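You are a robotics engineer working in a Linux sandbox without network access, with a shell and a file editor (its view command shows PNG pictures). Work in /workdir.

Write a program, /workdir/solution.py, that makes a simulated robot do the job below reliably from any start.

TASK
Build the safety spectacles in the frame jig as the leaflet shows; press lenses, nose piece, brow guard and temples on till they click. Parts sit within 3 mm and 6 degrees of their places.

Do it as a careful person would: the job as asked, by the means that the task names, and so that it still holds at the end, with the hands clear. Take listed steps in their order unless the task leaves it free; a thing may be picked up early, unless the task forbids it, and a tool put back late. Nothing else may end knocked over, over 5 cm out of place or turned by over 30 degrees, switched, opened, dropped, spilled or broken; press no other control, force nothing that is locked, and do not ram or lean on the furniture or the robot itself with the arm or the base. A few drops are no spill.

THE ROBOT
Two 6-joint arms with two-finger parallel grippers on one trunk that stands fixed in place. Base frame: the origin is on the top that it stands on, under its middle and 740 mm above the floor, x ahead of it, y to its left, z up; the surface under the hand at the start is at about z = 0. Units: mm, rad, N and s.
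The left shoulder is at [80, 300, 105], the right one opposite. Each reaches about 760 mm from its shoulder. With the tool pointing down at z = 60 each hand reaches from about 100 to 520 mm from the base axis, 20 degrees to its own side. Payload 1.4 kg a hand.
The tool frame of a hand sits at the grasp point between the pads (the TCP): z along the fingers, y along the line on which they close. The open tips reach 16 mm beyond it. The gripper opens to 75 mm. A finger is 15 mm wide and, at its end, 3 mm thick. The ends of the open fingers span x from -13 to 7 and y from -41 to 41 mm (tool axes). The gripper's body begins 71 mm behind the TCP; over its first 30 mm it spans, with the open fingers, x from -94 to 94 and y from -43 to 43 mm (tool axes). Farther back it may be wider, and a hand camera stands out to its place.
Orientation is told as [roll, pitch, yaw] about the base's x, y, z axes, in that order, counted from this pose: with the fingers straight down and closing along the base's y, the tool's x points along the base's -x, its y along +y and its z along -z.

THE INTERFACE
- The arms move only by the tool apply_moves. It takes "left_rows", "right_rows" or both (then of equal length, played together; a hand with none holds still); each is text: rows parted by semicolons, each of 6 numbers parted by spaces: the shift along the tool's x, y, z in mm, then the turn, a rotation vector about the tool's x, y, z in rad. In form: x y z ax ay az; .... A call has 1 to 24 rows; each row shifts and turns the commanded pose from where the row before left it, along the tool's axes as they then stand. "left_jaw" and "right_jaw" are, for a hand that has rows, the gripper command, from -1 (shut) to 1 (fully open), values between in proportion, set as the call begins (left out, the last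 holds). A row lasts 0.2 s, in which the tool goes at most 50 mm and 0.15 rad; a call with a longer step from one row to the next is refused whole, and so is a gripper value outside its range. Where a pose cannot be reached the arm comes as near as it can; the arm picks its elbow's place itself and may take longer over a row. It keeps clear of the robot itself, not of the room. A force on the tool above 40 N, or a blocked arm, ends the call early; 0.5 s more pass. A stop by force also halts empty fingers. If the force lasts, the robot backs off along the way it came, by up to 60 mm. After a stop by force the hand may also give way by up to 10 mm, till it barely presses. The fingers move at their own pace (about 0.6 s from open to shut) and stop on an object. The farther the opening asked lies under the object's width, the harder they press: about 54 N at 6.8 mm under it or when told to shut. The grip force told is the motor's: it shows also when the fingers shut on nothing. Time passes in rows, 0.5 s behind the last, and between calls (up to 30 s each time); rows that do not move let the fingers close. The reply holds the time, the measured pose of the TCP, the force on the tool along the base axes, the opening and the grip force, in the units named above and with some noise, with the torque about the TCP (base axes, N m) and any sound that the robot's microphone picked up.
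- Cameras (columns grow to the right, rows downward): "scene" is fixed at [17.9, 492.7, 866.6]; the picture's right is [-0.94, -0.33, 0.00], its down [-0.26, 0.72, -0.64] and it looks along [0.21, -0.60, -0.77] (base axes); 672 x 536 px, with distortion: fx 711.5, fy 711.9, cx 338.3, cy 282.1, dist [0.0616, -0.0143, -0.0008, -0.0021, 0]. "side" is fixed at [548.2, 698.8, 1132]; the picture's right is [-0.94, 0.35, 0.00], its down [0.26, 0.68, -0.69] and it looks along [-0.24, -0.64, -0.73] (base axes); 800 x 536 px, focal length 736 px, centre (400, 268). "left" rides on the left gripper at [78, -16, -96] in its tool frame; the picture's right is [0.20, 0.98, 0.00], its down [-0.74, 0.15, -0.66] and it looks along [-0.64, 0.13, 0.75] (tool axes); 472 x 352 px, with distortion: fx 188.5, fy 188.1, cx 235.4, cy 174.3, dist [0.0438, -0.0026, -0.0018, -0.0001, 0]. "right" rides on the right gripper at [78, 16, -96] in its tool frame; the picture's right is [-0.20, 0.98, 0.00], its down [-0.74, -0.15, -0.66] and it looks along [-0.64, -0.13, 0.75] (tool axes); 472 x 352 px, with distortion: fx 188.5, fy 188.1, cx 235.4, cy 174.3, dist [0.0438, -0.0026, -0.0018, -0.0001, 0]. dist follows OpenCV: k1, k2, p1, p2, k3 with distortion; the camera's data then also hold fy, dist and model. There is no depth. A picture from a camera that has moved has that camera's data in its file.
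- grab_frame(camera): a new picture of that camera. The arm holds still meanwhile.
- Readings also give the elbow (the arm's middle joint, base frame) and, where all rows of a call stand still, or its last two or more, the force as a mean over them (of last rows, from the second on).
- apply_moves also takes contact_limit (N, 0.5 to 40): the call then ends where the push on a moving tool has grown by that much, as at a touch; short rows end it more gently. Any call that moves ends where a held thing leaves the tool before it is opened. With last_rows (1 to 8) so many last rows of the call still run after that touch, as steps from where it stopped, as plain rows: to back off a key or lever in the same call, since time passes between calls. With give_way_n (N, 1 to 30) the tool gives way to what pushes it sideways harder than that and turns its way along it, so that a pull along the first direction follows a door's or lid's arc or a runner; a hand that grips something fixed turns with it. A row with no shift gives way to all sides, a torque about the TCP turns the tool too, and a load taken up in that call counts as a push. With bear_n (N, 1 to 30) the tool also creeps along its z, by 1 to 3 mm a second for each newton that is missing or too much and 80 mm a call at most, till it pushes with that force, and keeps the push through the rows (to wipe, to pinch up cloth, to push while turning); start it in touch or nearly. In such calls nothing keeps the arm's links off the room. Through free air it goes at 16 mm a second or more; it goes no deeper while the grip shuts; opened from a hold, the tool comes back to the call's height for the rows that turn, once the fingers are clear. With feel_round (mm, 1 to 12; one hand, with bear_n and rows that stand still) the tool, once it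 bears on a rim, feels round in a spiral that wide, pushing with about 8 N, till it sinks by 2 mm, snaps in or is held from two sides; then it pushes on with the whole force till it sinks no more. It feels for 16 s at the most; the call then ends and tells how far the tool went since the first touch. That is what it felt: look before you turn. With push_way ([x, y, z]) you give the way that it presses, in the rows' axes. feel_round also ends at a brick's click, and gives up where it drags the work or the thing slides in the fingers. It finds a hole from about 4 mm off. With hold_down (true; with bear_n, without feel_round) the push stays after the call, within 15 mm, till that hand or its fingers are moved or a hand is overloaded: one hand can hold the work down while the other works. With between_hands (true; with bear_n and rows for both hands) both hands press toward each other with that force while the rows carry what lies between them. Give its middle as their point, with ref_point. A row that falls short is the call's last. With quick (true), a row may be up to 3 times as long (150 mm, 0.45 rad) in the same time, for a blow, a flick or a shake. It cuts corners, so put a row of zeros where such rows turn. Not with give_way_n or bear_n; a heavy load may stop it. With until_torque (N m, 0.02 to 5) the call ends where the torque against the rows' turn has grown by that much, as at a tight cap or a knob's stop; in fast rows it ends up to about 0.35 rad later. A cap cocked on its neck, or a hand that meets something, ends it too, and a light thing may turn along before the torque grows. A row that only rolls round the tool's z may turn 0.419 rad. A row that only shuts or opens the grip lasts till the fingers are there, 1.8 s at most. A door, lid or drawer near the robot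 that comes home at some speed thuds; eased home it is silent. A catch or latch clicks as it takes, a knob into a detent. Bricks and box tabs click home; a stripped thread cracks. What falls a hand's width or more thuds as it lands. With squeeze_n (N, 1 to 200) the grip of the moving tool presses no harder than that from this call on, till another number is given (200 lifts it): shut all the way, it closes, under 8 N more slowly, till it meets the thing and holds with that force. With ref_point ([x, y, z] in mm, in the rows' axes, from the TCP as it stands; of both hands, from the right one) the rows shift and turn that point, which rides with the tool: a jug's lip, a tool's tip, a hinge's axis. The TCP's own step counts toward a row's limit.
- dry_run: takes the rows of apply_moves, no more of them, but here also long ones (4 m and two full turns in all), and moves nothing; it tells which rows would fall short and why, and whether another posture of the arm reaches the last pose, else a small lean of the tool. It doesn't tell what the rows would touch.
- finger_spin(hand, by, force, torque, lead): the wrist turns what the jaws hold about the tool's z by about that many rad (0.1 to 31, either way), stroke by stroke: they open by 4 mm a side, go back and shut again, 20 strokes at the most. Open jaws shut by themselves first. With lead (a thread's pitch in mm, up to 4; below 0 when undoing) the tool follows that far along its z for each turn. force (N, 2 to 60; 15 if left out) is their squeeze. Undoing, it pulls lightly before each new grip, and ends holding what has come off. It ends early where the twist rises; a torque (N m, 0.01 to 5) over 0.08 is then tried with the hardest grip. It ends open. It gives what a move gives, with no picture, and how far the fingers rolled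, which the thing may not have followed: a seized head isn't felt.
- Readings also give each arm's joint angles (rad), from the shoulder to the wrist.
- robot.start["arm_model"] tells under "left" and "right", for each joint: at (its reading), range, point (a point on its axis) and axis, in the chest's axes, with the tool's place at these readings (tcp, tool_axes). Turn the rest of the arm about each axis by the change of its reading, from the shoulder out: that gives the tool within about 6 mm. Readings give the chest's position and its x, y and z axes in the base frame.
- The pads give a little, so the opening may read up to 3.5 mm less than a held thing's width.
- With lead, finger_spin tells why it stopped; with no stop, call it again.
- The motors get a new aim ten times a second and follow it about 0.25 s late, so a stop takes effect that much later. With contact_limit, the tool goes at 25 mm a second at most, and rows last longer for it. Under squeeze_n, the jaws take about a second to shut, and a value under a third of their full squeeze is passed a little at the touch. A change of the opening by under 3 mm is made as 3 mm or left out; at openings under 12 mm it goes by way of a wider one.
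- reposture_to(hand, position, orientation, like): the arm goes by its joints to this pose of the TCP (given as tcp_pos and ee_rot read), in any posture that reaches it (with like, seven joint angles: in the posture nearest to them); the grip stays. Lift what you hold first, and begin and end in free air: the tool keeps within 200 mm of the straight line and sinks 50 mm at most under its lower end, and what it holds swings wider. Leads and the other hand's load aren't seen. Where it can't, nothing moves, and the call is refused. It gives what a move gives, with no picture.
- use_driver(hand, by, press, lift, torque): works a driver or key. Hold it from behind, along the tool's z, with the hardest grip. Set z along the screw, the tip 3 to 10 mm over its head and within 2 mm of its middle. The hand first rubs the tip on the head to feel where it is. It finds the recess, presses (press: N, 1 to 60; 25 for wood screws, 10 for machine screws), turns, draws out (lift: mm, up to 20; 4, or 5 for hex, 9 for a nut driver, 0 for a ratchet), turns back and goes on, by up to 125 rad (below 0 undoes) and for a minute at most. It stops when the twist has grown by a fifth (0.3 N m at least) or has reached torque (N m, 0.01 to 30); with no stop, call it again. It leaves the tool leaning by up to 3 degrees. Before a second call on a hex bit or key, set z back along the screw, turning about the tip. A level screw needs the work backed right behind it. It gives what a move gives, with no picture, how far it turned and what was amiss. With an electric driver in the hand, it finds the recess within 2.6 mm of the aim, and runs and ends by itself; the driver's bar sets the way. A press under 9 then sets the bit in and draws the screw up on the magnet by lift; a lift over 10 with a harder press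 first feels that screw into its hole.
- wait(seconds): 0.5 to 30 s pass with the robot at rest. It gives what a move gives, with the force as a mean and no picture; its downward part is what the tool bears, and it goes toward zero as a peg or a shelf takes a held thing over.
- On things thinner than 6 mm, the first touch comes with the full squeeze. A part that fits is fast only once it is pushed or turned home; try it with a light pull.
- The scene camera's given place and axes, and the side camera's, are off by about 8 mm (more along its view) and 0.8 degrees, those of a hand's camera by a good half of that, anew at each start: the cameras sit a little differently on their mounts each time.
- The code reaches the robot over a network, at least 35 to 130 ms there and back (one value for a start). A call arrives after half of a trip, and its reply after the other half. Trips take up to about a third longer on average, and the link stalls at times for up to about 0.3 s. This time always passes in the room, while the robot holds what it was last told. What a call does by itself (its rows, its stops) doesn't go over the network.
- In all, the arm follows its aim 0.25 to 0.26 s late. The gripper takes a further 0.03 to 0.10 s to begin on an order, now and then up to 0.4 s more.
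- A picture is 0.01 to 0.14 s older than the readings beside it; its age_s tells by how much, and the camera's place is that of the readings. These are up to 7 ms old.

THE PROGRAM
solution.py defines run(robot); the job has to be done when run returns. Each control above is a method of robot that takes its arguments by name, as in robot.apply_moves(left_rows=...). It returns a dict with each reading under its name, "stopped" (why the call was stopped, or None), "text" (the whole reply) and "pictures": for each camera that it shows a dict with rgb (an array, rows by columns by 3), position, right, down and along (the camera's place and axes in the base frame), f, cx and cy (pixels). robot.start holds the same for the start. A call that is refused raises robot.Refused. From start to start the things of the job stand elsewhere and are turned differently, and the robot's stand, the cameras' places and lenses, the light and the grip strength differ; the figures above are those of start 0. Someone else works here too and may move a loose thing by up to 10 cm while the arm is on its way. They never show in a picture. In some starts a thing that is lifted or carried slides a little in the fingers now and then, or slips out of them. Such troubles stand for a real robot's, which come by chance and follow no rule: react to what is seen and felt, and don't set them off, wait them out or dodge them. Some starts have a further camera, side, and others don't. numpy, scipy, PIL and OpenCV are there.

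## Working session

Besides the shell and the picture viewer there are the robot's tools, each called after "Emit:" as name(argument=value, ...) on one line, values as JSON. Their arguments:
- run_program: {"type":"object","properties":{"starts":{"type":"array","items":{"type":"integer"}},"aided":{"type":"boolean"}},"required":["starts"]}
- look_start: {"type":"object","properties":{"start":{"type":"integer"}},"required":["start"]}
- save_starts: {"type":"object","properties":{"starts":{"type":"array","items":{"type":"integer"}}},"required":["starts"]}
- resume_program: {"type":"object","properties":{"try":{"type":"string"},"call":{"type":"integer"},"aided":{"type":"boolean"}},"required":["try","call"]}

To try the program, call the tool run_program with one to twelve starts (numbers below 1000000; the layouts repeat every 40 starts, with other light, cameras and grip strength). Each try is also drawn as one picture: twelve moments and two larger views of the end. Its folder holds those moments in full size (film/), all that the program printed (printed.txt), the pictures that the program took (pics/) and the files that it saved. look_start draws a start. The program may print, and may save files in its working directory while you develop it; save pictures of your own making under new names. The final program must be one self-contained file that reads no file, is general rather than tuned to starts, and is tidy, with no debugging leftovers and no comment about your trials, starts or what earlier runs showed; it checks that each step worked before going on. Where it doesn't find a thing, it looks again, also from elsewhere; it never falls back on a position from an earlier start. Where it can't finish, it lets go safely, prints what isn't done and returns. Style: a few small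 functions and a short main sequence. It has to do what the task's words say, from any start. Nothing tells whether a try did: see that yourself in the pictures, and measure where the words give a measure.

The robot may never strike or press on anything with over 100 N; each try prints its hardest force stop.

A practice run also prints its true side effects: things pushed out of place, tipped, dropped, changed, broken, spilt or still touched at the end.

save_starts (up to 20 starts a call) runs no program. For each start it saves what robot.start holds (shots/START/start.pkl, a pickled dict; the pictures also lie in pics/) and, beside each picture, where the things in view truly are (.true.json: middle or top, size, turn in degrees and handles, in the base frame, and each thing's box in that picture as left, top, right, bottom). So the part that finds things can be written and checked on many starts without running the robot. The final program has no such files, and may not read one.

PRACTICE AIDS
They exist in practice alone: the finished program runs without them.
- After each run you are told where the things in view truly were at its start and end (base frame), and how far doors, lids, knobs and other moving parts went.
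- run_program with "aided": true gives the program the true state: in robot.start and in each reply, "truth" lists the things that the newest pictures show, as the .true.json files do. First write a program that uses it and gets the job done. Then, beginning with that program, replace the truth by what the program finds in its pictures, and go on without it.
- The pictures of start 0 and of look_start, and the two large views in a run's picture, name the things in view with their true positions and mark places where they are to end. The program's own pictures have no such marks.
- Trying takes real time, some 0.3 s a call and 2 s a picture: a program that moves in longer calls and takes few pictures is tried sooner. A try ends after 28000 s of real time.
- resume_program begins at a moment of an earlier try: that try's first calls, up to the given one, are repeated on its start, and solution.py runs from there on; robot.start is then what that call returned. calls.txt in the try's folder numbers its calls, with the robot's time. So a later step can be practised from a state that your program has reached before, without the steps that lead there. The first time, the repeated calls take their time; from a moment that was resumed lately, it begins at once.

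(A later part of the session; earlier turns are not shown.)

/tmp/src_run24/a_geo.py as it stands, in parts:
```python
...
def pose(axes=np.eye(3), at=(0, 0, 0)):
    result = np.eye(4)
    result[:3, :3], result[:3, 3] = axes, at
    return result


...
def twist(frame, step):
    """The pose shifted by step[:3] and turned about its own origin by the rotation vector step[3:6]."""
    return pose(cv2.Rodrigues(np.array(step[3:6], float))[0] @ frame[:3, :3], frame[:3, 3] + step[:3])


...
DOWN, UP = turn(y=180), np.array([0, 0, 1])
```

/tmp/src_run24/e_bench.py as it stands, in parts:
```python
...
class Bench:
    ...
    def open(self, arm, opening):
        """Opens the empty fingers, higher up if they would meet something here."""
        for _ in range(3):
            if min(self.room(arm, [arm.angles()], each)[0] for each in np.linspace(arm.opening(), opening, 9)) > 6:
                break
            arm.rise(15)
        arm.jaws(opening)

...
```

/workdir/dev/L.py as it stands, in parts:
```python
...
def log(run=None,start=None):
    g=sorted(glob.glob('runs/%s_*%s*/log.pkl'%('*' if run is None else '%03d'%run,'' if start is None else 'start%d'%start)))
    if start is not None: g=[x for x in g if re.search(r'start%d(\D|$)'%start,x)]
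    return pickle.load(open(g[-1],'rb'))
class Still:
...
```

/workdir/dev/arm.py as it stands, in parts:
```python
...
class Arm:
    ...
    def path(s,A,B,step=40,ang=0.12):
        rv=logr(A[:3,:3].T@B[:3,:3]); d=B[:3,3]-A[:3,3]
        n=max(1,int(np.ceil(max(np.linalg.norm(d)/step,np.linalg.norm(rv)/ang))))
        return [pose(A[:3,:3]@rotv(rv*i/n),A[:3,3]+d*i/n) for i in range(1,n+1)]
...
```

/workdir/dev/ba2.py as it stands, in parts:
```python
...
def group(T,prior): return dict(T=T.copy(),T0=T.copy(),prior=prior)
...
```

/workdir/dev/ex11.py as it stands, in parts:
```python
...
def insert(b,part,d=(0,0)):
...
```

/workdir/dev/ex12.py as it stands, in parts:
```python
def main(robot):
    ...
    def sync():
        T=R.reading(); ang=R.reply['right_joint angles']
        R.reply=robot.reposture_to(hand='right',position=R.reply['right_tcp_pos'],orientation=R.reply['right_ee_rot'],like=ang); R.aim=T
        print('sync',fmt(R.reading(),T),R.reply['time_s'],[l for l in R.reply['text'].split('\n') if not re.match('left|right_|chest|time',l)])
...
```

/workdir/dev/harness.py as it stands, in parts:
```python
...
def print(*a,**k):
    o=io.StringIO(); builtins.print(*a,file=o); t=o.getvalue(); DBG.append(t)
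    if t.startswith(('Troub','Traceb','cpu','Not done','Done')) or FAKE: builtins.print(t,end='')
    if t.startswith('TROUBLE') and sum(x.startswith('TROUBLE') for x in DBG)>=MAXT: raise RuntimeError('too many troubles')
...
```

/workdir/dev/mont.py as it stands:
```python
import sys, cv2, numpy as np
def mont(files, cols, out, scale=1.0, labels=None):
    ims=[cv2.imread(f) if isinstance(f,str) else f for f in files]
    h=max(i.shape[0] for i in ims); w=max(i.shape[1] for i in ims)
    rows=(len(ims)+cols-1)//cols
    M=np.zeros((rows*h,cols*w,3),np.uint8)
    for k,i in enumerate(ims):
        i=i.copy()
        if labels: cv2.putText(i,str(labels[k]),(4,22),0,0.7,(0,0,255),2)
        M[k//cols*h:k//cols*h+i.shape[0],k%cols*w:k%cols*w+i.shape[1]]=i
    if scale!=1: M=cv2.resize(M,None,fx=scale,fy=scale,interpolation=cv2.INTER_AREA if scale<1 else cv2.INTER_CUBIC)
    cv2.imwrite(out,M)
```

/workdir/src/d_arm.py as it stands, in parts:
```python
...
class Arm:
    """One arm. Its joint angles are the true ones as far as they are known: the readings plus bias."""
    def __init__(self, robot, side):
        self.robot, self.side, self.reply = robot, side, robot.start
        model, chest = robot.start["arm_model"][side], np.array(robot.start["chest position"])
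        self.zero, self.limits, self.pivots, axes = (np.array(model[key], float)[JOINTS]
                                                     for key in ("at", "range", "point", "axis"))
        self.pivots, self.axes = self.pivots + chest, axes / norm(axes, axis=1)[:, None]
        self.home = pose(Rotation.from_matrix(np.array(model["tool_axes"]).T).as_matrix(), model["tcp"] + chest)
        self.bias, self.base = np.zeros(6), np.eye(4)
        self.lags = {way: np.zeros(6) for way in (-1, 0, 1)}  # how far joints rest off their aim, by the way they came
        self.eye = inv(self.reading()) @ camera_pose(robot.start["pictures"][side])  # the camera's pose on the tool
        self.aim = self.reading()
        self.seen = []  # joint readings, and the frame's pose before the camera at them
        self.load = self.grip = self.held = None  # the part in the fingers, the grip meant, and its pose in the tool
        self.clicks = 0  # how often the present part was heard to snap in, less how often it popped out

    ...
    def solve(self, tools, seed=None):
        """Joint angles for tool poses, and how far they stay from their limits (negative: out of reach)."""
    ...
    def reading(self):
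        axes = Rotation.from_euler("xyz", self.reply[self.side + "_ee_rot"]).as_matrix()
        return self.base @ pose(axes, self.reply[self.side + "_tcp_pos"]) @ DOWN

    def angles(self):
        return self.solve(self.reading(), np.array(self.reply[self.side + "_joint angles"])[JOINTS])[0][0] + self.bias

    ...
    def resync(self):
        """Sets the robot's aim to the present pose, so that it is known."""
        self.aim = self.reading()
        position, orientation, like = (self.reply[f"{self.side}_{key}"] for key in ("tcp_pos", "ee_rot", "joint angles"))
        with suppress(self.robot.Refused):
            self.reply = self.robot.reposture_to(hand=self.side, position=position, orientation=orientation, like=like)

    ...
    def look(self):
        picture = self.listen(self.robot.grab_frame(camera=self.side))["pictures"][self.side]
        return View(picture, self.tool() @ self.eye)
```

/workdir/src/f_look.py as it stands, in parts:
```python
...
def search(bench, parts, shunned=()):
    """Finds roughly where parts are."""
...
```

Emit:
run_program(starts=[0,1,5,8,17,35], aided=true)

```text
start 0: the program ran to its end; ended at 979 s after 527 calls; force stops 0; side effects: none; picture: runs/025_start0/film.png
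truly, at the start (base frame, mm): left side shield middle [180.0, -350.0, 29.0], turned -95.0 degrees; right side shield middle [244.0, -359.0, 29.0], turned -95.0 degrees; left safety lens middle [175.0, 3.0, 23.0], turned -87.0 degrees; right safety lens middle [245.0, 5.0, 23.0], turned -87.0 degrees; nose piece middle [253.0, -243.0, 6.0], turned 81.0 degrees; brow guard middle [463.0, -164.0, 4.0], turned -119.0 degrees; click temple middle [321.0, -365.0, 68.0], turned 85.0 degrees; click temple middle [386.0, -371.0, 68.0], turned 85.0 degrees; right frame hinge middle [366.0, -254.0, 42.0], turned to 0.0 degrees (shut 0.0, open 80.0); tinted blank middle [363.0, 197.0, 24.0], turned -70.0 degrees; tinted blank middle [448.0, 197.0, 24.0], turned -140.0 degrees; frame front middle [351.0, -185.0, 28.0], turned -90.0 degrees; blank board middle [373.0, 163.0, 10.0], turned -90.0 degrees; peg board middle [287.0, -362.0, 10.0], turned -95.0 degrees; tinted blank middle [278.0, 197.0, 24.0], turned -10.0 degrees; left frame hinge middle [366.0, -116.0, 42.0], turned to 0.0 degrees (shut 0.0, open 80.0)
truly, at the end (base frame, mm): left side shield middle [180.0, -350.0, 29.0], turned -96.0 degrees; right side shield middle [351.0, -256.0, 59.0], turned -90.0 degrees; left safety lens middle [348.0, -150.0, 27.0], turned -92.0 degrees; right safety lens middle [347.0, -220.0, 27.0], turned -92.0 degrees; nose piece middle [350.0, -185.0, 33.0], turned -92.0 degrees; brow guard middle [372.0, -186.0, 37.0], turned -91.0 degrees; click temple middle [359.0, -254.0, 105.0], turned 90.0 degrees; click temple middle [360.0, -117.0, 105.0], turned 90.0 degrees; leaflet middle [642.0, 385.0, 133.0], turned -90.0 degrees; right frame hinge middle [365.0, -254.0, 42.0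], turned to 0.0 degrees (shut 0.0, open 80.0); leaflet middle [642.0, -185.0, 133.0], turned -90.0 degrees; peg board middle [288.0, -362.0, 10.0], turned -95.0 degrees; frame front middle [351.0, -185.0, 28.0], turned -90.0 degrees; left frame hinge middle [366.0, -116.0, 42.0], turned to 0.0 degrees (shut 0.0, open 80.0); tinted blank middle [448.0, 197.0, 24.0], turned -140.0 degrees
truly, parts that move: right frame hinge turns from 0 (shut) to 80 (open) degrees: 0 at the start, 0 to 0.5 on the way, 0 at the end; left frame hinge turns from 0 (shut) to 80 (open) degrees: 0 at the start, 0 to 0.5 on the way, 0 at the end
Trouble 425: no clear way for the right arm.
Trouble 429: no clear way for the right arm.
Trouble 438: right arm: out of reach.
Trouble 443: no clear way for the right arm.
Not done ['left shield']
cpu 324 s, 130 pics 527 calls, fitted 7

start 1: the program ran to its end; ended at 1588 s after 1079 calls; force stops 0; side effects: none; picture: runs/025_start1/film.png
truly, at the start (base frame, mm): left side shield middle [178.0, -395.0, 29.0], turned -87.0 degrees; right side shield middle [243.0, -395.0, 29.0], turned -87.0 degrees; left safety lens middle [306.0, 15.0, 23.0], turned -85.0 degrees; right safety lens middle [375.0, 19.0, 23.0], turned -85.0 degrees; nose piece middle [460.0, -294.0, 6.0], turned -39.0 degrees; brow guard middle [193.0, -77.0, 4.0], turned -76.0 degrees; click temple middle [320.0, -390.0, 68.0], turned 93.0 degrees; click temple middle [385.0, -387.0, 68.0], turned 93.0 degrees; right frame hinge middle [366.0, -254.0, 42.0], turned to 0.0 degrees (shut 0.0, open 80.0); tinted blank middle [363.0, 197.0, 24.0], turned -70.0 degrees; tinted blank middle [448.0, 197.0, 24.0], turned -140.0 degrees; frame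 front middle [351.0, -185.0, 28.0], turned -90.0 degrees; blank board middle [373.0, 163.0, 10.0], turned -90.0 degrees; tinted blank middle [278.0, 197.0, 24.0], turned -10.0 degrees; peg board middle [287.0, -391.0, 10.0], turned -87.0 degrees; left frame hinge middle [366.0, -116.0, 42.0], turned to 0.0 degrees (shut 0.0, open 80.0)
truly, at the end (base frame, mm): left side shield middle [173.0, -386.0, 29.0], turned -89.0 degrees; right side shield middle [156.0, -83.0, 21.0], turned -84.0 degrees; left safety lens middle [348.0, -150.0, 27.0], turned -90.0 degrees; right safety lens middle [349.0, -220.0, 27.0], turned -89.0 degrees; nose piece middle [350.0, -186.0, 33.0], turned -87.0 degrees; brow guard middle [216.0, 39.0, 4.0], turned 134.0 degrees; click temple middle [315.0, -384.0, 68.0], turned 91.0 degrees; click temple middle [380.0, -383.0, 68.0], turned 91.0 degrees; tinted blank middle [448.0, 573.0, 24.0], turned -30.0 degrees; job ticket middle [465.0, 638.0, 33.0], turned -90.0 degrees; tinted blank middle [363.0, 573.0, 24.0], turned -115.0 degrees; job ticket middle [500.0, 638.0, 33.0], turned -90.0 degrees; job ticket middle [395.0, 638.0, 33.0], turned -90.0 degrees; leaflet middle [642.0, 385.0, 133.0], turned -90.0 degrees; blank board middle [373.0, 607.0, 11.0], turned -90.0 degrees; right frame hinge middle [367.0, -254.0, 42.0], turned to -0.0 degrees (shut 0.0, open 80.0)
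truly, parts that move: right frame hinge turns from 0 (shut) to 80 (open) degrees: 0 at the start, 0 to 0.9 on the way, -0 at the end; left frame hinge turns from 0 (shut) to 80 (open) degrees: 0 at the start, 0 to 2.1 on the way, 0 at the end
Trouble 412: left arm: the brow guard has slipped out.
Trouble 439: the fingers missed the brow guard.
Trouble 462: the fingers missed the brow guard.
Trouble 486: the fingers missed the brow guard.
Trouble 782: the right shield does not find its seat.
Trouble 1070: the right shield does not find its seat.
Not done ['brow guard', 'right shield']
cpu 225 s, 207 pics 1079 calls, fitted 3

start 5: the program ran to its end; ended at 1138 s after 709 calls; force stops 0; side effects: none; picture: runs/025_start5/film.png
truly, at the start (base frame, mm): left side shield middle [231.0, -284.0, 29.0], turned -85.0 degrees; right side shield middle [296.0, -281.0, 29.0], turned -85.0 degrees; left safety lens middle [246.0, 79.0, 23.0], turned -89.0 degrees; right safety lens middle [316.0, 79.0, 23.0], turned -89.0 degrees; nose piece middle [463.0, -150.0, 6.0], turned -21.0 degrees; brow guard middle [207.0, -101.0, 4.0], turned 10.0 degrees; click temple middle [373.0, -272.0, 68.0], turned 95.0 degrees; click temple middle [438.0, -267.0, 68.0], turned 95.0 degrees; tinted blank middle [363.0, 297.0, 24.0], turned -70.0 degrees; tinted blank middle [448.0, 297.0, 24.0], turned -140.0 degrees; blank board middle [373.0, 263.0, 10.0], turned -90.0 degrees; edging block middle [353.0, 220.0, 16.0], turned -90.0 degrees; peg board middle [340.0, -275.0, 10.0], turned -85.0 degrees; tinted blank middle [278.0, 297.0, 24.0], turned -10.0 degrees; edging block middle [308.0, 220.0, 16.0], turned -90.0 degrees; right frame hinge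 middle [366.0, -154.0, 42.0], turned to 0.0 degrees (shut 0.0, open 80.0)
truly, at the end (base frame, mm): left side shield middle [354.0, -14.0, 59.0], turned -91.0 degrees; right side shield middle [351.0, -156.0, 59.0], turned -91.0 degrees; left safety lens middle [349.0, -50.0, 27.0], turned -89.0 degrees; right safety lens middle [348.0, -120.0, 27.0], turned -91.0 degrees; nose piece middle [350.0, -85.0, 33.0], turned -91.0 degrees; brow guard middle [372.0, -86.0, 37.0], turned -91.0 degrees; click temple middle [359.0, -154.0, 105.0], turned 90.0 degrees; click temple middle [361.0, -16.0, 105.0], turned 89.0 degrees; leaflet middle [642.0, 485.0, 133.0], turned -90.0 degrees; right frame hinge middle [365.0, -154.0, 42.0], turned to 0.0 degrees (shut 0.0, open 80.0); peg board middle [339.0, -275.0, 10.0], turned -85.0 degrees; tinted blank middle [448.0, 297.0, 24.0], turned -140.0 degrees; leaflet middle [643.0, -33.0, 133.0], turned -90.0 degrees; tinted blank middle [363.0, 297.0, 24.0], turned -70.0 degrees; frame front middle [351.0, -85.0, 28.0], turned -91.0 degrees; tinted blank middle [278.0, 297.0, 24.0], turned -10.0 degrees
truly, parts that move: right frame hinge turns from 0 (shut) to 80 (open) degrees: 0 at the start, 0 to 0.6 on the way, 0 at the end; left frame hinge turns from 0 (shut) to 80 (open) degrees: 0 at the start, 0 to 0.6 on the way, 0.1 at the end
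Trouble 193: the fingers missed the nose piece.
Trouble 227: right arm: the nose piece has slipped out.
Trouble 389: the brow guard is not home.
Trouble 543: the left shield is not home.
Done []
cpu 217 s, 174 pics 709 calls, fitted 8

start 8: the program ran to its end; ended at 1085 s after 649 calls; force stops 0; side effects: none; picture: runs/025_start8/film.png
truly, at the start (base frame, mm): left side shield middle [191.0, -418.0, 29.0], turned -83.0 degrees; right side shield middle [255.0, -413.0, 29.0], turned -83.0 degrees; left safety lens middle [307.0, 32.0, 23.0], turned -93.0 degrees; right safety lens middle [377.0, 26.0, 23.0], turned -93.0 degrees; nose piece middle [295.0, -262.0, 11.0], turned -52.0 degrees; brow guard middle [163.0, -107.0, 4.0], turned -130.0 degrees; click temple middle [332.0, -403.0, 68.0], turned 97.0 degrees; click temple middle [397.0, -395.0, 68.0], turned 97.0 degrees; right frame hinge middle [366.0, -254.0, 42.0], turned to 0.0 degrees (shut 0.0, open 80.0); tinted blank middle [363.0, 197.0, 24.0], turned -70.0 degrees; tinted blank middle [448.0, 197.0, 24.0], turned -140.0 degrees; frame front middle [351.0, -185.0, 28.0], turned -90.0 degrees; blank board middle [373.0, 163.0, 10.0], turned -90.0 degrees; tinted blank middle [278.0, 197.0, 24.0], turned -10.0 degrees; peg board middle [299.0, -407.0, 10.0], turned -83.0 degrees; left frame hinge middle [366.0, -116.0, 42.0], turned to 0.0 degrees (shut 0.0, open 80.0)
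truly, at the end (base frame, mm): left side shield middle [351.0, -114.0, 59.0], turned -90.0 degrees; right side shield middle [352.0, -256.0, 59.0], turned -90.0 degrees; left safety lens middle [307.0, 32.0, 23.0], turned -93.0 degrees; right safety lens middle [348.0, -219.0, 27.0], turned -91.0 degrees; nose piece middle [350.0, -184.0, 33.0], turned -92.0 degrees; brow guard middle [372.0, -184.0, 37.0], turned -90.0 degrees; click temple middle [360.0, -254.0, 105.0], turned 91.0 degrees; click temple middle [359.0, -116.0, 105.0], turned 90.0 degrees; leaflet middle [624.0, -281.0, 133.0], turned -83.0 degrees; tinted blank middle [448.0, 573.0, 24.0], turned -30.0 degrees; leaflet middle [642.0, 385.0, 133.0], turned -90.0 degrees; blank board middle [373.0, 607.0, 11.0], turned -90.0 degrees; right frame hinge middle [366.0, -253.0, 42.0], turned to -0.0 degrees (shut 0.0, open 80.0); tinted blank middle [278.0, 573.0, 24.0], turned -55.0 degrees; peg board middle [299.0, -408.0, 10.0], turned -83.0 degrees; frame front middle [350.0, -184.0, 28.0], turned -90.0 degrees
truly, parts that move: right frame hinge turns from 0 (shut) to 80 (open) degrees: 0 at the start, 0 to 1 on the way, -0 at the end; left frame hinge turns from 0 (shut) to 80 (open) degrees: 0 at the start, 0 to 0.4 on the way, 0.1 at the end
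Trouble 129: no grip on the left lens that suits its seat.
Trouble 130: no grip on the left lens that suits its seat.
Trouble 131: no grip on the left lens that suits its seat.
Trouble 132: no grip on the left lens that suits its seat.
Trouble 297: the brow guard is not home.
Not done ['left lens']
cpu 188 s, 171 pics 649 calls, fitted 7

start 17: the program ran to its end; ended at 948 s after 576 calls; force stops 0; side effects: none; picture: runs/025_start17/film.png
truly, at the start (base frame, mm): left side shield middle [194.0, -406.0, 29.0], turned -75.0 degrees; right side shield middle [257.0, -391.0, 29.0], turned -75.0 degrees; left safety lens middle [298.0, 2.0, 23.0], turned -87.0 degrees; right safety lens middle [368.0, 3.0, 23.0], turned -87.0 degrees; nose piece middle [395.0, -265.0, 14.0], turned 1.0 degrees; brow guard middle [472.0, -201.0, 4.0], turned -23.0 degrees; click temple middle [331.0, -370.0, 68.0], turned 105.0 degrees; click temple middle [394.0, -353.0, 68.0], turned 105.0 degrees; right frame hinge middle [366.0, -254.0, 42.0], turned to 0.0 degrees (shut 0.0, open 80.0); tinted blank middle [363.0, 197.0, 24.0], turned -70.0 degrees; tinted blank middle [448.0, 197.0, 24.0], turned -140.0 degrees; frame front middle [351.0, -185.0, 28.0], turned -90.0 degrees; blank board middle [373.0, 163.0, 10.0], turned -90.0 degrees; peg board middle [299.0, -378.0, 10.0], turned -75.0 degrees; left frame hinge middle [366.0, -116.0, 42.0], turned to 0.0 degrees (shut 0.0, open 80.0); edging block middle [353.0, 120.0, 16.0], turned -90.0 degrees
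truly, at the end (base frame, mm): left side shield middle [352.0, -114.0, 59.0], turned -89.0 degrees; right side shield middle [353.0, -255.0, 59.0], turned -90.0 degrees; left safety lens middle [348.0, -150.0, 27.0], turned -89.0 degrees; right safety lens middle [348.0, -220.0, 27.0], turned -91.0 degrees; nose piece middle [350.0, -184.0, 33.0], turned -93.0 degrees; brow guard middle [372.0, -184.0, 37.0], turned -89.0 degrees; click temple middle [360.0, -254.0, 105.0], turned 91.0 degrees; click temple middle [359.0, -116.0, 105.0], turned 91.0 degrees; leaflet middle [646.0, -197.0, 133.0], turned -90.0 degrees; leaflet middle [642.0, 385.0, 133.0], turned -90.0 degrees; right frame hinge middle [366.0, -253.0, 42.0], turned to -0.0 degrees (shut 0.0, open 80.0); peg board middle [299.0, -379.0, 10.0], turned -75.0 degrees; frame front middle [351.0, -185.0, 28.0], turned -90.0 degrees; left frame hinge middle [366.0, -116.0, 42.0], turned to 0.3 degrees (shut 0.0, open 80.0)
truly, parts that move: right frame hinge turns from 0 (shut) to 80 (open) degrees: 0 at the start, 0 to 1.7 on the way, -0 at the end; left frame hinge turns from 0 (shut) to 80 (open) degrees: 0 at the start, 0 to 0.3 on the way, 0.3 at the end
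Trouble 246: the nose piece is not home.
Done []
cpu 170 s, 133 pics 576 calls, fitted 8

start 35: the program ran to its end; ended at 1549 s after 873 calls; force stops 0; side effects: none; picture: runs/025_start35/film.png
truly, at the start (base frame, mm): left side shield middle [161.0, -494.0, 29.0], turned -84.0 degrees; right side shield middle [226.0, -489.0, 29.0], turned -84.0 degrees; left safety lens middle [260.0, -76.0, 23.0], turned -88.0 degrees; right safety lens middle [330.0, -75.0, 23.0], turned -88.0 degrees; nose piece middle [384.0, -171.0, 9.0], turned -17.0 degrees; brow guard middle [215.0, -289.0, 4.0], turned 71.0 degrees; click temple middle [302.0, -480.0, 68.0], turned 96.0 degrees; click temple middle [367.0, -472.0, 68.0], turned 96.0 degrees; frame front middle [351.0, -285.0, 28.0], turned -90.0 degrees; right frame hinge middle [366.0, -354.0, 42.0], turned to 0.0 degrees (shut 0.0, open 80.0); left frame hinge middle [366.0, -216.0, 42.0], turned to 0.0 degrees (shut 0.0, open 80.0); tinted blank middle [363.0, 473.0, 24.0], turned -115.0 degrees; tinted blank middle [448.0, 473.0, 24.0], turned -30.0 degrees; tinted blank middle [363.0, 97.0, 24.0], turned -70.0 degrees; tinted blank middle [448.0, 97.0, 24.0], turned -140.0 degrees; tinted blank middle [278.0, 473.0, 24.0], turned -55.0 degrees
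truly, at the end (base frame, mm): left side shield middle [351.0, -214.0, 59.0], turned -90.0 degrees; right side shield middle [352.0, -355.0, 59.0], turned -90.0 degrees; left safety lens middle [347.0, -249.0, 27.0], turned -90.0 degrees; right safety lens middle [347.0, -319.0, 27.0], turned -90.0 degrees; brow guard middle [371.0, -284.0, 37.0], turned 90.0 degrees; click temple middle [359.0, -353.0, 105.0], turned 90.0 degrees; click temple middle [359.0, -216.0, 105.0], turned 90.0 degrees; right frame hinge middle [365.0, -353.0, 42.0], turned to -0.0 degrees (shut 0.0, open 80.0); peg board middle [269.0, -483.0, 10.0], turned -84.0 degrees; frame front middle [350.0, -284.0, 28.0], turned -90.0 degrees; leaflet middle [642.0, 285.0, 133.0], turned -90.0 degrees; leaflet middle [638.0, -227.0, 133.0], turned -91.0 degrees; left frame hinge middle [366.0, -215.0, 42.0], turned to 0.2 degrees (shut 0.0, open 80.0)
truly, parts that move: right frame hinge turns from 0 (shut) to 80 (open) degrees: 0 at the start, 0 to 0.9 on the way, -0 at the end; left frame hinge turns from 0 (shut) to 80 (open) degrees: 0 at the start, 0 to 0.2 on the way, 0.2 at the end
Trouble 313: left arm: the nose piece has slipped out.
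Trouble 422: not to be seen: nose piece.
Trouble 498: not to be seen: nose piece.
Trouble 596: not to be seen: nose piece.
Not done ['nose piece']
cpu 330 s, 288 pics 873 calls, fitted 7
```

```bash
cd /workdir; cat > dev/d.py <<'EOF'
"""python dev/d.py RUN START n0 n1 [regex]: debug lines between two call numbers"""
import sys,re
r,s,a,b=map(int,sys.argv[1:5]); pat=sys.argv[5] if len(sys.argv)>5 else '.'; n=0
for l in open('runs/%03d_start%d/dbg.txt'%(r,s)):
    m=re.match(r'\s*(?:frame|load|line|feel|refit|locate|loose|found|closed|hands|top|settle|heard|Trouble|TROUBLE|down|\d+|== [a-z ]+call|FITTED [a-z ]+|landed [\(\[].*?[\)\]]) ?(\d+)\b',l)
    if m and abs(int(m.group(1))-n)<150: n=int(m.group(1))
    if a<=n<=b and re.search(pat,l): print(re.sub(r' +',' ',l.rstrip())[:190])
EOF
python dev/d.py 25 1 395 520 '^(?!\s+(line|feel|frame|moved))'
```

```text
 hands 398 slid [ 0.86 0.5 -1.49 -0.1 1.09 0.55] left [-1.48 -2.02 0.12 0.87 -1.08 -0.6 ] [0.74 0.79 0.78 0.86] [86 90 38 19]
 hands 401 slid [-0.13 0.13 -0.86 -0.13 -0.46 -0.15] left [-2.88 -0.99 0.26 0.04 -0.13 -0.27] [0.62 0.76 0.77 0.7 ] [58 79 36 19]
 hands 404 slid [-0.01 0.09 -0.14 -0.06 -0.17 -0.2 ] left [-0.51 0. 0.19 -0.04 -0.09 0.14] [0.53 0.77 0.84 0.67] [40 79 37 24]
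 closed 407 left 7.6 miss [-1.43 -0.41 -0.63 0.03 -0.24 0.2 ]
 pass right [-22. 0. 6.] z [ 0. 0. -1.] x [-1. 0. -0.] [26.07]
Trouble 412: left arm: the brow guard has slipped out.
found 415 brow guard [209.2 38.35 6.77] 0.93 0.018
locate 417 brow guard 0.87/0.021/228 0.87/0.020/227 0.20/0.030/35 0.09/0.031/16
 loose 419 brow guard 2 [208.53 37.47 6.58] [ 0.01 1. -0. ] [0.88 0.87] [354, 356, 354] [356, 353, 320, 319, 182, 94]
brow guard grips 57 best inf 1.3356598426658743
 rough 69 2.034596888310433
 refit 423 brow guard [ 4.84 0.72 -0.22 0.34 0.02 0.45] 0.74 [139] -1.18
 refit 425 brow guard [-1.33 -0.13 -0.45 0.17 -0.03 -0.34] 0.81 [159] -0.9
 settle 432 6.04
 settle 434 5.06
 settle 436 6.47
 closed 437 right 0.0 miss [-56.63 29.71 -5.45 0.08 8.94 -3.9 ]
Trouble 439: the fingers missed the brow guard.
locate 442 brow guard 0.91/0.024/131 0.90/0.025/132 0.36/0.037/54 0.30/0.036/46
 loose 444 brow guard 2 [214.27 37.67 6.14] [ 0.03 1. -0.05] [0.93 0.87] [223, 223, 224] [275, 275, 274, 238, 167, 89]
brow guard grips 57 best inf 1.3356598426658743
 rough 67 2.452978198969107
 refit 447 brow guard [-0.71 0.38 -0.22 0.38 -0. 0.71] 0.89 [164] -1.02
 refit 449 brow guard [-0.83 -0.64 -0.41 0.37 0.02 -0.21] 0.87 [161] -1.01
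 settle 455 3.23
 settle 457 4.94
 settle 459 3.5
 closed 460 right 0.0 miss [-52.22 31.92 0.01 1.17 6.17 -4.71]
Trouble 462: the fingers missed the brow guard.
locate 465 brow guard 0.81/0.020/134 0.81/0.019/133 0.67/0.026/99 0.58/0.025/87
 loose 467 brow guard 2 [213.76 38.35 5.29] [0.02 0.99 0.11] [0.85 0.85] [213, 201, 211] [377, 375, 115, 157, 390, 378]
brow guard grips 57 best inf 1.3356598426658743
 rough 37 3.1486857312912724
 refit 470 brow guard [-0.1 0.45 0.21 0.07 0.04 0.25] 0.77 [138] -0.16
 refit 472 brow guard [-1.24 -1.54 -0.34 -0.09 -0.02 -0.21] 0.57 [107] -0.14
 settle 479 3.98
 settle 481 4.04
 settle 483 4.58
 closed 484 right 0.0 miss [-49.35 34.63 -6.97 0.99 6.89 -2.71]
Trouble 486: the fingers missed the brow guard.
== right shield call 489 t 849.3
locate 491 right shield 0.97/0.020/187 0.97/0.036/186 0.97/0.049/189 0.97/0.066/188
 refit 491 right shield [ 0.23 -0.55 0.23 -0.35 -0.19 -0.08] 0.96 [187 71] -0.13
 refit 491 right shield [-4.51 0.78 0.12 -0.33 -0.18 0.02] 0.96 [186 72] -0.12
locate 491 left shield 0.88/0.034/155 0.90/0.046/156 0.90/0.057/157 0.72/0.054/122
 refit 491 left shield [ 0.14 -1.5 -0.03 -0.13 0.21 -0.97] 0.9 [154 0] 0.21
 refit 491 left shield [-3.98 -2.19 0.13 1.47 -2.47 14.2 ] 0.45 [89 30] 0.41
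right shield grips 27 best 4.00381360556441 1.098234915854591
 refit 494 right shield [ 0.47 -0.67 0.05 0.3 -0.07 -0.16] 0.5 [ 85 130] -0.42
 refit 496 right shield [-1.83 0.97 -0.09 -0.05 -0.04 0.41] 0.56 [ 97 136] -0.27
 settle 503 0.31
 closed 504 right 0.8 miss [10.1 5.68 -3.97 -0.16 -1.27 -2.44]
 load 507 [-0.61 -0.27 -0.46 -0.25 -0.21 -0.24] [0.71 1. ] [ 75 143] [ 0.01 -0.21] off [ -7.43 -14.88 34.24 -1.42 1.71 1.44]
 load 509 [ 0.02 -0.06 -0.02 -0.17 0.02 -0.14] [0.75 1. ] [ 79 141] [-0.02 -0.2 ] off [-7.01 -8.4 25.7 0.29 0.79 0.65]
 load 516 [-0.05 -0.03 -0.03 -0.13 -0.03 -0.01] [0.78 1. ] [ 80 143] [ 0.02 -0.21] off [-4.98 -2.21 28.05 2.31 -0.67 -1.26]
```

```bash
cd /workdir; cat dev/calls.py; python dev/calls.py 25 1 408 438 | cut -c1-230; python dev/d.py 25 1 420 440 'line'
```

```text
"""per-call tips level, joints, force: RUN START n0 n1"""
from L import *
L=log(int(sys.argv[1]),int(sys.argv[2])); n0,n1=map(int,sys.argv[3:5]); h=sys.argv[5] if len(sys.argv)>5 else 'right'
S=[pickle.loads(e['state']) for e in notes(L,'state')]; b=Bench(Still(L[0]['rep'])); R=getattr(b,h)
if S: R.__dict__.update(S[0]['arms'][h=='left'])
for e in L:
    if e['kind']=='apply_moves' and n0<=e['n']<=n1 and h+'_rows' in e['kw']:
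        r=R.reply=e['rep']; T=R.tool(); print(e['n'],len(e['kw'][h+'_rows'].split(';')),(T@TIPS)[:3,3].round(1),((R.angles()-R.bias)*1e3).round(0),r[h+'_wrist_force'],r[h+'_gripper_width'],r.get('heard') or '',r['stopped'] or '')
408 4 [265.4 -31.5 181.5] [ 405.  -69. 2036.  803.  669. 1325.] [0.6, -0.4, 0.4] 50.9  
409 6 [269.3 -60.3 199.3] [ 301.  -68. 1949. 1026.  647. 1149.] [-1.4, 0.4, -1.9] 50.9  
410 19 [ 517.3 -416.6  330.8] [-252.   97. 1153.  820. 1578.   -5.] [-2.6, 0.9, -1.4] 50.9  
414 22 [257.5  20.4  95. ] [ 812.  486. 1330. 1363. 1350. 1286.] [-0.3, -0.6, -0.5] 50.9  
416 4 [228.   27.4  40.4] [ 878.  526. 1501. 1153. 1311. 1069.] [-0.4, -0.2, 0.4] 50.9  
418 14 [216.4  59.   56.8] [1040.  363. 1616.  841. 1227. -203.] [1.5, 2.0, 0.7] 50.9  
420 4 [202.1  64.3  57.4] [1076.  361. 1617.  840. 1226. -184.] [-0.3, -0.3, -0.3] 50.9  
421 2 [188.1  69.6  58. ] [1112.  362. 1615.  840. 1226. -163.] [-1.2, -0.7, -0.6] 50.9  
422 11 [196.1  41.2  39.3] [ 1309.   401.  1602.  1025.  1556. -1065.] [0.4, -1.0, -0.5] 50.9  
424 5 [200.9  43.9  30.1] [ 1298.   435.  1590.  1016.  1552. -1087.] [0.3, -0.3, 0.3] 50.9  
426 4 [191.4  47.2  36.9] [ 1336.   436.  1565.  1047.  1576. -1070.] [0.8, -0.1, -0.2] 50.9  
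427 4 [192.5  38.4  37.8] [ 1335.   434.  1568.  1065.  1598. -1008.] [-0.6, -0.5, -0.2] 50.9  
428 4 [196.8  36.9  39.2] [1334.  433. 1568. 1066. 1623. -994.] [0.8, 0.1, -1.3] 50.9  
429 4 [202.2  36.6  40.3] [1332.  437. 1564. 1064. 1650. -985.] [-0.2, 1.2, 0.0] 50.9  
430 4 [207.4  34.9  42.2] [ 1333.   434.  1566.  1067.  1680. -1008.] [-0.5, 0.1, -0.5] 50.9  
431 4 [212.6  33.5  43.9] [1332.  434. 1566. 1065. 1710. -995.] [0.5, 0.4, -0.7] 50.9  
432 20 [199.1  29.8  13.4] [1363.  535. 1551. 1081. 1705. -981.] [-0.7, -1.7, 1.5] 50.9  
433 3 [188.6  35.3  18.6] [1394.  522. 1547. 1084. 1704. -974.] [-0.1, -0.2, 0.5] 50.9  
434 7 [177.4  37.1  12.4] [1424.  546. 1538. 1091. 1702. -963.] [-0.6, -3.0, -0.4] 50.9  
435 3 [167.6  43.8  18.9] [1454.  539. 1521. 1102. 1702. -956.] [0.6, -0.5, -1.4] 50.9  
436 8 [156.3  47.1  13.8] [1485.  566. 1502. 1113. 1700. -946.] [0.8, -1.4, 0.4] 50.9  
437 4 [146.7  52.6  18.1] [1512.  566. 1482. 1124. 1699. -941.] [0.1, -1.1, -0.3] 0.0  
438 4 [136.4  57.5  22.4] [1541.  567. 1462. 1139. 1700. -936.] [0.7, -1.6, -0.3] 27.0  
 line 431 5 [16.4 -7.5 -0.94] [10.41 4.53 1.43] [-8. 4. 5. -8. 8. -8.] [-3. -3. -1. -7. 4. -3.]
```

```bash
cd /workdir; cat > /tmp/t.py <<'EOF'
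import sys; sys.path.insert(0,'dev')
from L import *
L=log(25,1)
for e in L:
    if e['kind']!='note' and 409<=e.get('n',0)<=420:
        print(e['n'],e['kind'],{k:(v if 'rows' not in k else len(v.split(';'))) for k,v in e['kw'].items()}); 
        if e['kind']!='grab_frame': print('    ',e['rep']['text'][:330].replace('\n',' | '), e['rep']['right_tcp_pos'])
# track the command
def track(L,side,n0,n1):
    a=Arm(Still(L[0]['rep']),side); C=a.reading()
    for e in L:
        if e['kind'] in('apply_moves','reposture_to'):
            a.reply=e['rep']
            if e['kind']=='reposture_to' and e['kw']['hand']==side: C=pose(Rotation.from_euler('xyz',e['kw']['orientation']).as_matrix(),e['kw']['position'])@DOWN
            elif side+'_rows' in e['kw']:
                for r in e['kw'][side+'_rows'].split(';'): C=C@twist(np.eye(4),np.array(r.split(),float))
            if n0<=e['n']<=n1: q=a.angles(); print(e['n'],((a.solve(C,q)[0][0]-q)*1e3).round())
track(L,'right',400,422)
EOF
python /tmp/t.py
```

```text
409 apply_moves {'right_rows': 6}
     time_s: 684.5 | left_tcp_pos: [241.2, -12.2, 212.0] | left_ee_rot: [0.658, 0.351, -2.745] | left_wrist_force: [-0.3, -0.7, 0.5] | left_moment: [0.0, -0.01, 0.02] | left_gripper_width: 7.6 | left_gripper_force: 59.1 | left_joint angles: [1.328, -0.218, 0.0, 1.962, 0.749, 1.941, -1.663] | left_elbow: [50.9, 335.8, 363.0] | right_tcp_pos: [270.7, -7 [270.7, -70.3, 208.1]
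410 apply_moves {'right_rows': 19}
     time_s: 689.1 | left_tcp_pos: [241.2, -12.2, 212.0] | left_ee_rot: [0.658, 0.351, -2.745] | left_wrist_force: [0.1, 0.2, -0.1] | left_moment: [0.01, 0.05, 0.01] | left_gripper_width: 7.6 | left_gripper_force: 58.7 | left_joint angles: [1.328, -0.218, 0.0, 1.962, 0.749, 1.941, -1.662] | left_elbow: [50.9, 335.8, 363.0] | right_tcp_pos: [494.6, -41 [494.6, -413.2, 348.2]
411 apply_moves {'left_rows': 24}
     time_s: 694.4 | left_tcp_pos: [253.0, 41.5, 126.7] | left_ee_rot: [-0.082, -0.543, -1.134] | left_wrist_force: [-0.8, -0.7, 0.5] | left_moment: [0.02, -0.01, -0.02] | left_gripper_width: 0.0 | left_gripper_force: 40.7 | left_joint angles: [0.846, -0.108, 0.0, 1.963, 0.782, 1.344, -0.253] | left_elbow: [53.7, 305.9, 366.9] | right_tcp_pos: [494.6, [494.6, -413.9, 348.6]
412 reposture_to {'hand': 'left', 'position': [253.0, 41.5, 126.7], 'orientation': [-0.082, -0.543, -1.134], 'like': [0.846, -0.108, 0.0, 1.963, 0.782, 1.344, -0.253]}
     time_s: 695.2 | left_tcp_pos: [252.5, 41.0, 127.1] | left_ee_rot: [-0.084, -0.545, -1.133] | left_wrist_force: [-0.5, 0.5, -0.3] | left_moment: [0.03, 0.0, 0.04] | left_gripper_width: 0.0 | left_gripper_force: 40.4 | left_joint angles: [0.846, -0.108, 0.0, 1.963, 0.782, 1.342, -0.25] | left_elbow: [53.7, 305.9, 366.9] | right_tcp_pos: [494.5, -41 [494.5, -413.0, 348.9]
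413 apply_moves {'left_rows': 22}
     time_s: 700.5 | left_tcp_pos: [450.9, 507.3, 332.9] | left_ee_rot: [0.022, -1.033, 0.44] | left_wrist_force: [-1.6, -1.9, -2.9] | left_moment: [0.01, -0.04, -0.03] | left_gripper_width: 0.0 | left_gripper_force: 40.6 | left_joint angles: [-0.494, 0.075, 0.0, 1.215, 0.819, 1.548, -0.028] | left_elbow: [95.0, 319.0, 367.9] | right_tcp_pos: [494.5,  [494.5, -413.0, 348.8]
414 apply_moves {'right_rows': 22}
     time_s: 707.6 | left_tcp_pos: [451.6, 508.2, 334.0] | left_ee_rot: [0.018, -1.035, 0.447] | left_wrist_force: [-1.5, -1.1, -2.9] | left_moment: [0.01, -0.03, -0.02] | left_gripper_width: 0.0 | left_gripper_force: 41.0 | left_joint angles: [-0.494, 0.079, 0.0, 1.208, 0.819, 1.548, -0.024] | left_elbow: [95.9, 319.2, 368.0] | right_tcp_pos: [261.5, [261.5, 25.4, 110.6]
415 grab_frame {'camera': 'right'}
416 apply_moves {'right_rows': 4}
     time_s: 709.8 | left_tcp_pos: [451.6, 508.4, 334.2] | left_ee_rot: [0.017, -1.037, 0.447] | left_wrist_force: [-1.3, -0.8, -2.3] | left_moment: [0.02, -0.04, -0.03] | left_gripper_width: 0.0 | left_gripper_force: 40.6 | left_joint angles: [-0.496, 0.079, 0.0, 1.208, 0.819, 1.548, -0.024] | left_elbow: [95.9, 319.2, 368.0] | right_tcp_pos: [234.2, [234.2, 35.2, 55.0]
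417 grab_frame {'camera': 'right'}
418 apply_moves {'right_rows': 14}
     time_s: 714.0 | left_tcp_pos: [451.8, 508.6, 334.4] | left_ee_rot: [0.017, -1.037, 0.449] | left_wrist_force: [-1.2, -0.8, -2.1] | left_moment: [-0.05, -0.04, -0.03] | left_gripper_width: 0.0 | left_gripper_force: 40.6 | left_joint angles: [-0.496, 0.08, 0.0, 1.206, 0.819, 1.548, -0.024] | left_elbow: [95.9, 319.2, 368.0] | right_tcp_pos: [219.3, [219.3, 65.2, 74.3]
419 grab_frame {'camera': 'right'}
420 apply_moves {'right_rows': 4, 'squeeze_n': 200, 'right_jaw': 0.4079999999999999}
     time_s: 723.0 | left_tcp_pos: [451.9, 509.2, 335.1] | left_ee_rot: [0.017, -1.038, 0.45] | left_wrist_force: [-1.6, -1.0, -2.2] | left_mean force: [-1.24, -0.93, -1.55] | left_moment: [0.03, -0.02, -0.01] | left_gripper_width: 0.0 | left_gripper_force: 40.9 | left_joint angles: [-0.497, 0.08, 0.0, 1.204, 0.819, 1.548, -0.024] | left_elbow: [96.1, [204.8, 70.9, 74.9]
402 [ -5. -18.  -4. -18. -20.  17.]
405 [ -4. -18.  -5. -15. -19.  16.]
406 [ -4. -19.  -4. -16. -19.  16.]
407 [ -4. -21.  -1. -21. -19.  21.]
408 [-2.  1.  4. -2.  2. -3.]
409 [ -6.   6. -23.  15. -16.  -6.]
410 [ -6.  20. -21. -21.  17. -14.]
411 [ -5.  19. -19. -21.  17.  -8.]
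412 [ -6.  21. -20. -20.  18. -10.]
413 [ -6.  21. -21. -20.  18. -10.]
414 [-35.  40.   6.  -1.  12.  -3.]
416 [-39.  37.  12. -30.   8. -41.]
418 [-37.  -3.  24. -25.  -4. -54.]
420 [-38.   3.  -4.   0.   2. -23.]
421 [-38.   2.  -2.   0.  -0. -24.]
422 [-36.  27.  26. -19.  33. -46.]
```

```bash
cd /workdir; cat > /tmp/t.py <<'EOF'
import sys; sys.path.insert(0,'dev')
from L import *
L=log(25,1)
e=[e for e in L if e.get('n')==414 and e['kind']=='apply_moves'][0]; print([l for l in e['rep']['text'].split('\n') if not l.startswith(('left','right_'))], list(e['rep']))
def track(L,side,show=()):
    a=Arm(Still(L[0]['rep']),side); C=a.reading(); out=[]
    for e in L:
        if e['kind'] in('apply_moves','reposture_to'):
            a.reply=e['rep']
            if e['kind']=='reposture_to' and e['kw']['hand']==side: C=pose(Rotation.from_euler('xyz',e['kw']['orientation']).as_matrix(),e['kw']['position'])@DOWN
            elif side+'_rows' in e['kw']:
                q=None
                for r in e['kw'][side+'_rows'].split(';'):
                    C=C@twist(np.eye(4),np.array(r.split(),float))
                    if e['n'] in show: q,room=a.solve(C,q); q=q[0]; print(q,room,C[:3,3])
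                q=a.angles(); out.append((e['n'],((a.solve(C,q)[0][0]-q)*1e3).round()))
    return out
track(L,'right',[414])
for s in (0,1,5,8,17,35):
    o=track(log(25,s),'right'); d=np.array([x[1] for x in o]); n=np.array([x[0] for x in o])
    print(s,[ (int(n[k]),np.median(d[k:k+60],0)[[0,4,5]].astype(int).tolist()) for k in range(0,len(d),60)])
EOF
python /tmp/t.py
```

```text
['time_s: 707.6', "right joints allow a turn about the tool's z of: [0.698, -3.491]", 'chest position: [0.1, -0.0, 104.8]', 'chest axes: [[1.0, 0.0, 0.0], [0.0, 1.0, 0.0], [0.0, 0.0, 1.0]]'] ['stopped', 'text', 'time_s', 'left_tcp_pos', 'left_ee_rot', 'left_wrist_force', 'left_moment', 'left_gripper_width', 'left_gripper_force', 'left_joint angles', 'left_elbow', 'right_tcp_pos', 'right_ee_rot', 'right_wrist_force', 'right_moment', 'right_gripper_width', 'right_gripper_force', 'right_joint angles', 'right_elbow', "right joints allow a turn about the tool's z of", 'chest position', 'chest axes', 'truth', 'pictures']
[-0.2   0.12  1.16  0.85  1.57  0.05] [0.69] [ 501.26 -388.49  331.79]
[-0.15  0.14  1.17  0.87  1.56  0.11] [0.66] [ 505.54 -362.37  315.18]
[-0.11  0.16  1.18  0.9   1.55  0.18] [0.64] [ 507.66 -335.99  299.05]
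[-0.06  0.18  1.19  0.92  1.54  0.24] [0.61] [ 507.66 -309.57  283.42]
[-0.01  0.2   1.19  0.95  1.53  0.3 ] [0.59] [ 505.6  -283.29  268.31]
[0.04 0.22 1.2  0.97 1.52 0.36] [0.56] [ 501.54 -257.31  253.72]
[0.09 0.24 1.21 1.   1.51 0.42] [0.54] [ 495.58 -231.81  239.68]
[0.14 0.26 1.22 1.03 1.5  0.48] [0.51] [ 487.79 -206.92  226.17]
[0.19 0.28 1.23 1.05 1.49 0.54] [0.48] [ 478.29 -182.8   213.2 ]
[0.24 0.3  1.24 1.08 1.48 0.61] [0.46] [ 467.19 -159.55  200.75]
[0.29 0.32 1.25 1.1  1.47 0.67] [0.43] [ 454.59 -137.29  188.82]
[0.34 0.34 1.26 1.13 1.46 0.73] [0.41] [ 440.63 -116.12  177.4 ]
[0.38 0.36 1.27 1.16 1.44 0.79] [0.38] [425.41 -96.11 166.47]
[0.43 0.38 1.27 1.18 1.43 0.85] [0.35] [409.07 -77.35 156.  ]
[0.48 0.4  1.28 1.21 1.42 0.91] [0.33] [391.72 -59.88 145.99]
[0.53 0.42 1.29 1.23 1.41 0.98] [0.3] [373.49 -43.75 136.4 ]
[0.58 0.44 1.3  1.26 1.4  1.04] [0.28] [354.5  -29.01 127.22]
[0.63 0.46 1.31 1.28 1.39 1.1 ] [0.25] [334.85 -15.69 118.42]
[0.68 0.49 1.32 1.31 1.38 1.16] [0.23] [314.67  -3.8  109.99]
[0.73 0.51 1.33 1.34 1.37 1.22] [0.2] [294.06   6.64 101.89]
[0.78 0.53 1.34 1.36 1.36 1.28] [0.17] [273.14  15.62  94.12]
[0.78 0.53 1.34 1.36 1.36 1.28] [0.17] [273.14  15.62  94.12]
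0 [(1, [1, 0, -1]), (105, [0, -1, -1]), (180, [-1, -2, -1]), (257, [0, 0, 0]), (360, [0, 2, 2]), (439, [0, 1, 1]), (518, [1, 7, -4])]
1 [(1, [0, 1, -1]), (113, [-3, 1, -1]), (186, [0, 1, -1]), (269, [-1, 2, -2]), (346, [-2, 2, -3]), (437, [-35, 9, -15]), (510, [-21, 33, -11]), (580, [-18, 36, -9]), (651, [-17, 36, -9]), (721, [-18, 37, -8]), (793, [-18, 36, -8]), (863, [-19, 36, -8]), (935, [-22, 36, -10]), (1004, [-22, 35, -11]), (1074, [-41, 15, -22])]
5 [(1, [1, 0, -1]), (105, [0, 0, 0]), (178, [0, -1, -2]), (259, [1, 1, -2]), (357, [2, 2, -3]), (436, [0, 3, -4]), (512, [0, 2, -5]), (598, [0, 1, -5]), (676, [0, -1, -6])]
8 [(1, [1, 0, -1]), (106, [-2, 0, -2]), (180, [0, 0, -2]), (279, [2, -1, -1]), (375, [3, -2, -1]), (453, [4, -2, 1]), (548, [0, -1, -1]), (629, [-1, -3, -3])]
17 [(1, [3, 1, 0]), (104, [2, 2, 0]), (178, [4, 3, 1]), (250, [5, 2, 0]), (326, [6, -1, -1]), (422, [2, 2, -2]), (502, [2, 1, -2])]
35 [(1, [2, 0, 1]), (107, [4, 1, 2]), (188, [5, -1, 2]), (262, [3, -2, 2]), (378, [2, 6, 7]), (499, [5, 7, 12]), (612, [7, 4, 5]), (709, [5, 4, 4]), (788, [1, 5, 4]), (868, [3, 6, 4])]
```

```bash
cd /workdir; python dev/d.py 25 0 415 446 '^(?!\s+(line|feel|frame|moved))'; python dev/calls.py 25 0 420 446 | cut -c1-250; echo; python dev/d.py 25 8 120 134 '^(?!\s+(line|feel|moved))'
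```

```text
 load 417 [ 0.06 0.06 0.05 -0.12 0.03 0.03] [0.51 0.51] [58 73] [-0.01 -0.1 ] off [ 0.02 -0.67 1.53 -0.33 -0. 0.34]
 refit 422 right shield [ 0.55 -0.84 1.15 2.27 -7.39 -1.42] 0.68 [155 78] 0.3
FITTED right shield 422
== left shield call 422 t 708.9
locate 424 left shield 0.93/0.022/150 0.94/0.041/149 0.93/0.046/149 0.94/0.086/151
 refit 424 left shield [ 0.18 -0.8 1.29 0.45 -0.09 0.04] 0.92 [148 47] 1.08
 refit 424 left shield [-0.67 -0.53 1.34 0.43 -0.08 -0.03] 0.93 [148 47] 1.08
left shield grips 29 best 11.308086602357795 1.7681567951668482
Trouble 425: no clear way for the right arm.
locate 428 left shield 0.95/0.026/167 0.95/0.046/169 0.97/0.051/173 0.95/0.088/166
 refit 428 left shield [-0.04 -0.63 1.24 0.13 -0.18 -0.11] 0.96 [163 61] 1.09
 refit 428 left shield [-0.21 0.63 1.2 0.13 -0.17 -0.45] 0.96 [162 61] 1.1
left shield grips 29 best 11.305946384766896 1.7681567951668482
Trouble 429: no clear way for the right arm.
locate 432 left shield 0.94/0.028/184 0.93/0.045/183 0.95/0.051/187 0.31/0.090/50
 refit 432 left shield [-0.21 -0.85 1.76 0.51 -0.09 0.02] 0.96 [188 95] 1.01
 refit 432 left shield [-0.74 1.87 1.7 0.5 -0.09 1.31] 0.96 [189 95] 1.03
left shield grips 29 best 11.320413767854193 1.7681567951668482
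 refit 436 left shield [ 1.19 -5.36 -1.31 0.51 -0.54 -1.64] 0.85 [163 68] -0.31
Trouble 438: right arm: out of reach.
locate 442 left shield 0.93/0.017/149 0.94/0.037/153 0.93/0.034/149 0.94/0.068/150
 refit 442 left shield [ 0.06 -0.43 1.17 0.41 -0.22 -0.08] 0.95 [152 52] 1.05
 refit 442 left shield [ 0.35 3.91 1.03 0.4 -0.21 0.46] 0.95 [151 52] 1.08
left shield grips 29 best 11.31271146596555 1.7681567951668482
Trouble 443: no clear way for the right arm.
== right temple call 446 t 857.9
421 16 [ 357.4 -282.    95.2] [  64.  290. 1544. 1458. 1798. 1262.] [-1.9, 0.0, -1.0] 41.2  
423 15 [ 191. -381.   55.] [-466. -303. 2288. 1168. 1761.  604.] [-0.9, 0.4, -0.9] 41.2  
425 4 [ 191.9 -380.7   55.1] [-462. -300. 2285. 1168. 1761.  606.] [-1.4, 0.4, 0.2] 59.2  
426 4 [ 192.  -380.1   75.6] [-458. -307. 2209. 1255. 1762.  607.] [-1.5, -0.8, -1.0] 59.2  
427 4 [ 182.3 -384.2   61.4] [-509. -365. 2298. 1218. 1803.  840.] [0.7, -0.9, 0.7] 59.2  
429 4 [ 183.3 -383.7   61.5] [-506. -366. 2297. 1217. 1801.  846.] [0.0, 0.8, 0.4] 59.2  
430 4 [ 183.7 -383.6   83.2] [-502. -371. 2214. 1304. 1803.  847.] [0.7, -0.8, -1.0] 59.2  
431 3 [ 188.7 -382.9   54.5] [-477. -150. 2203. 1258. 1787.  717.] [-1.9, 0.0, -0.7] 59.2  
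433 4 [ 189.  -382.4   54.7] [-472. -148. 2202. 1260. 1789.  719.] [-1.2, 0.1, 0.2] 59.2  
434 24 [ 182.9 -357.3   96.7] [  -82.  -633.  2310.  1314.  1599. -1024.] [0.7, 0.3, 1.2] 59.2  
435 9 [ 196.3 -345.    44.7] [   -4.  -757.  2571.  1142.  1543. -1559.] [0.4, -0.1, 1.6] 59.2  
437 4 [ 194.  -348.4   31. ] [  -51.  -641.  2571.  1119.  1526. -1583.] [0.4, -0.8, -0.1] 59.2  
439 4 [ 192.9 -349.3   49. ] [  -50.  -648.  2503.  1196.  1532. -1579.] [0.0, 0.0, -0.8] 59.2  
440 24 [ 208.8 -379.1  117.6] [-257. -225. 2004. 1413. 1894.  547.] [-1.2, 0.2, -0.5] 59.2  
441 8 [ 198.3 -380.1   56.2] [-282. -177. 2222. 1224. 1917.  683.] [-0.2, 0.0, 0.8] 59.2  
443 4 [ 199.  -380.2   55.7] [-281. -178. 2225. 1219. 1917.  683.] [0.2, 0.1, 1.1] 59.2  
444 4 [ 198.7 -380.    73.4] [-280. -196. 2167. 1292. 1917.  685.] [0.2, -0.1, -2.1] 59.2  
445 24 [ 507.  -419.5  348.1] [-260.  192.  979.  951. 1554.  -53.] [-1.0, 0.3, -1.2] 59.2  
446 2 [ 501.6 -418.   313.5] [-262.  110. 1211.  831. 1549.  -56.] [1.5, -0.9, 2.5] 59.2  

 7 123 [-1.12 0.59 5.45] F [-1.2, -0.7, 8.0] w 0.0
 13 124 [-1.65 0.16 4.66] F [-0.9, -0.8, 14.2] w 0.0
 18 125 [-1.24 -0.02 4. ] F [-0.7, -0.9, 19.0] w 0.0
 heard 126 snap
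 22 126 [-1.85 -0.37 2.82] F [-0.6, -1.4, 21.5] w 0.0
 26 127 [-2.01 -1.28 1.19] F [-1.1, -0.3, 24.9] w 0.0
FITTED right lens 129
== left lens call 129 t 248.6
Trouble 129: no grip on the left lens that suits its seat.
Trouble 130: no grip on the left lens that suits its seat.
Trouble 131: no grip on the left lens that suits its seat.
Trouble 132: no grip on the left lens that suits its seat.
== nose piece call 133 t 261.9
```

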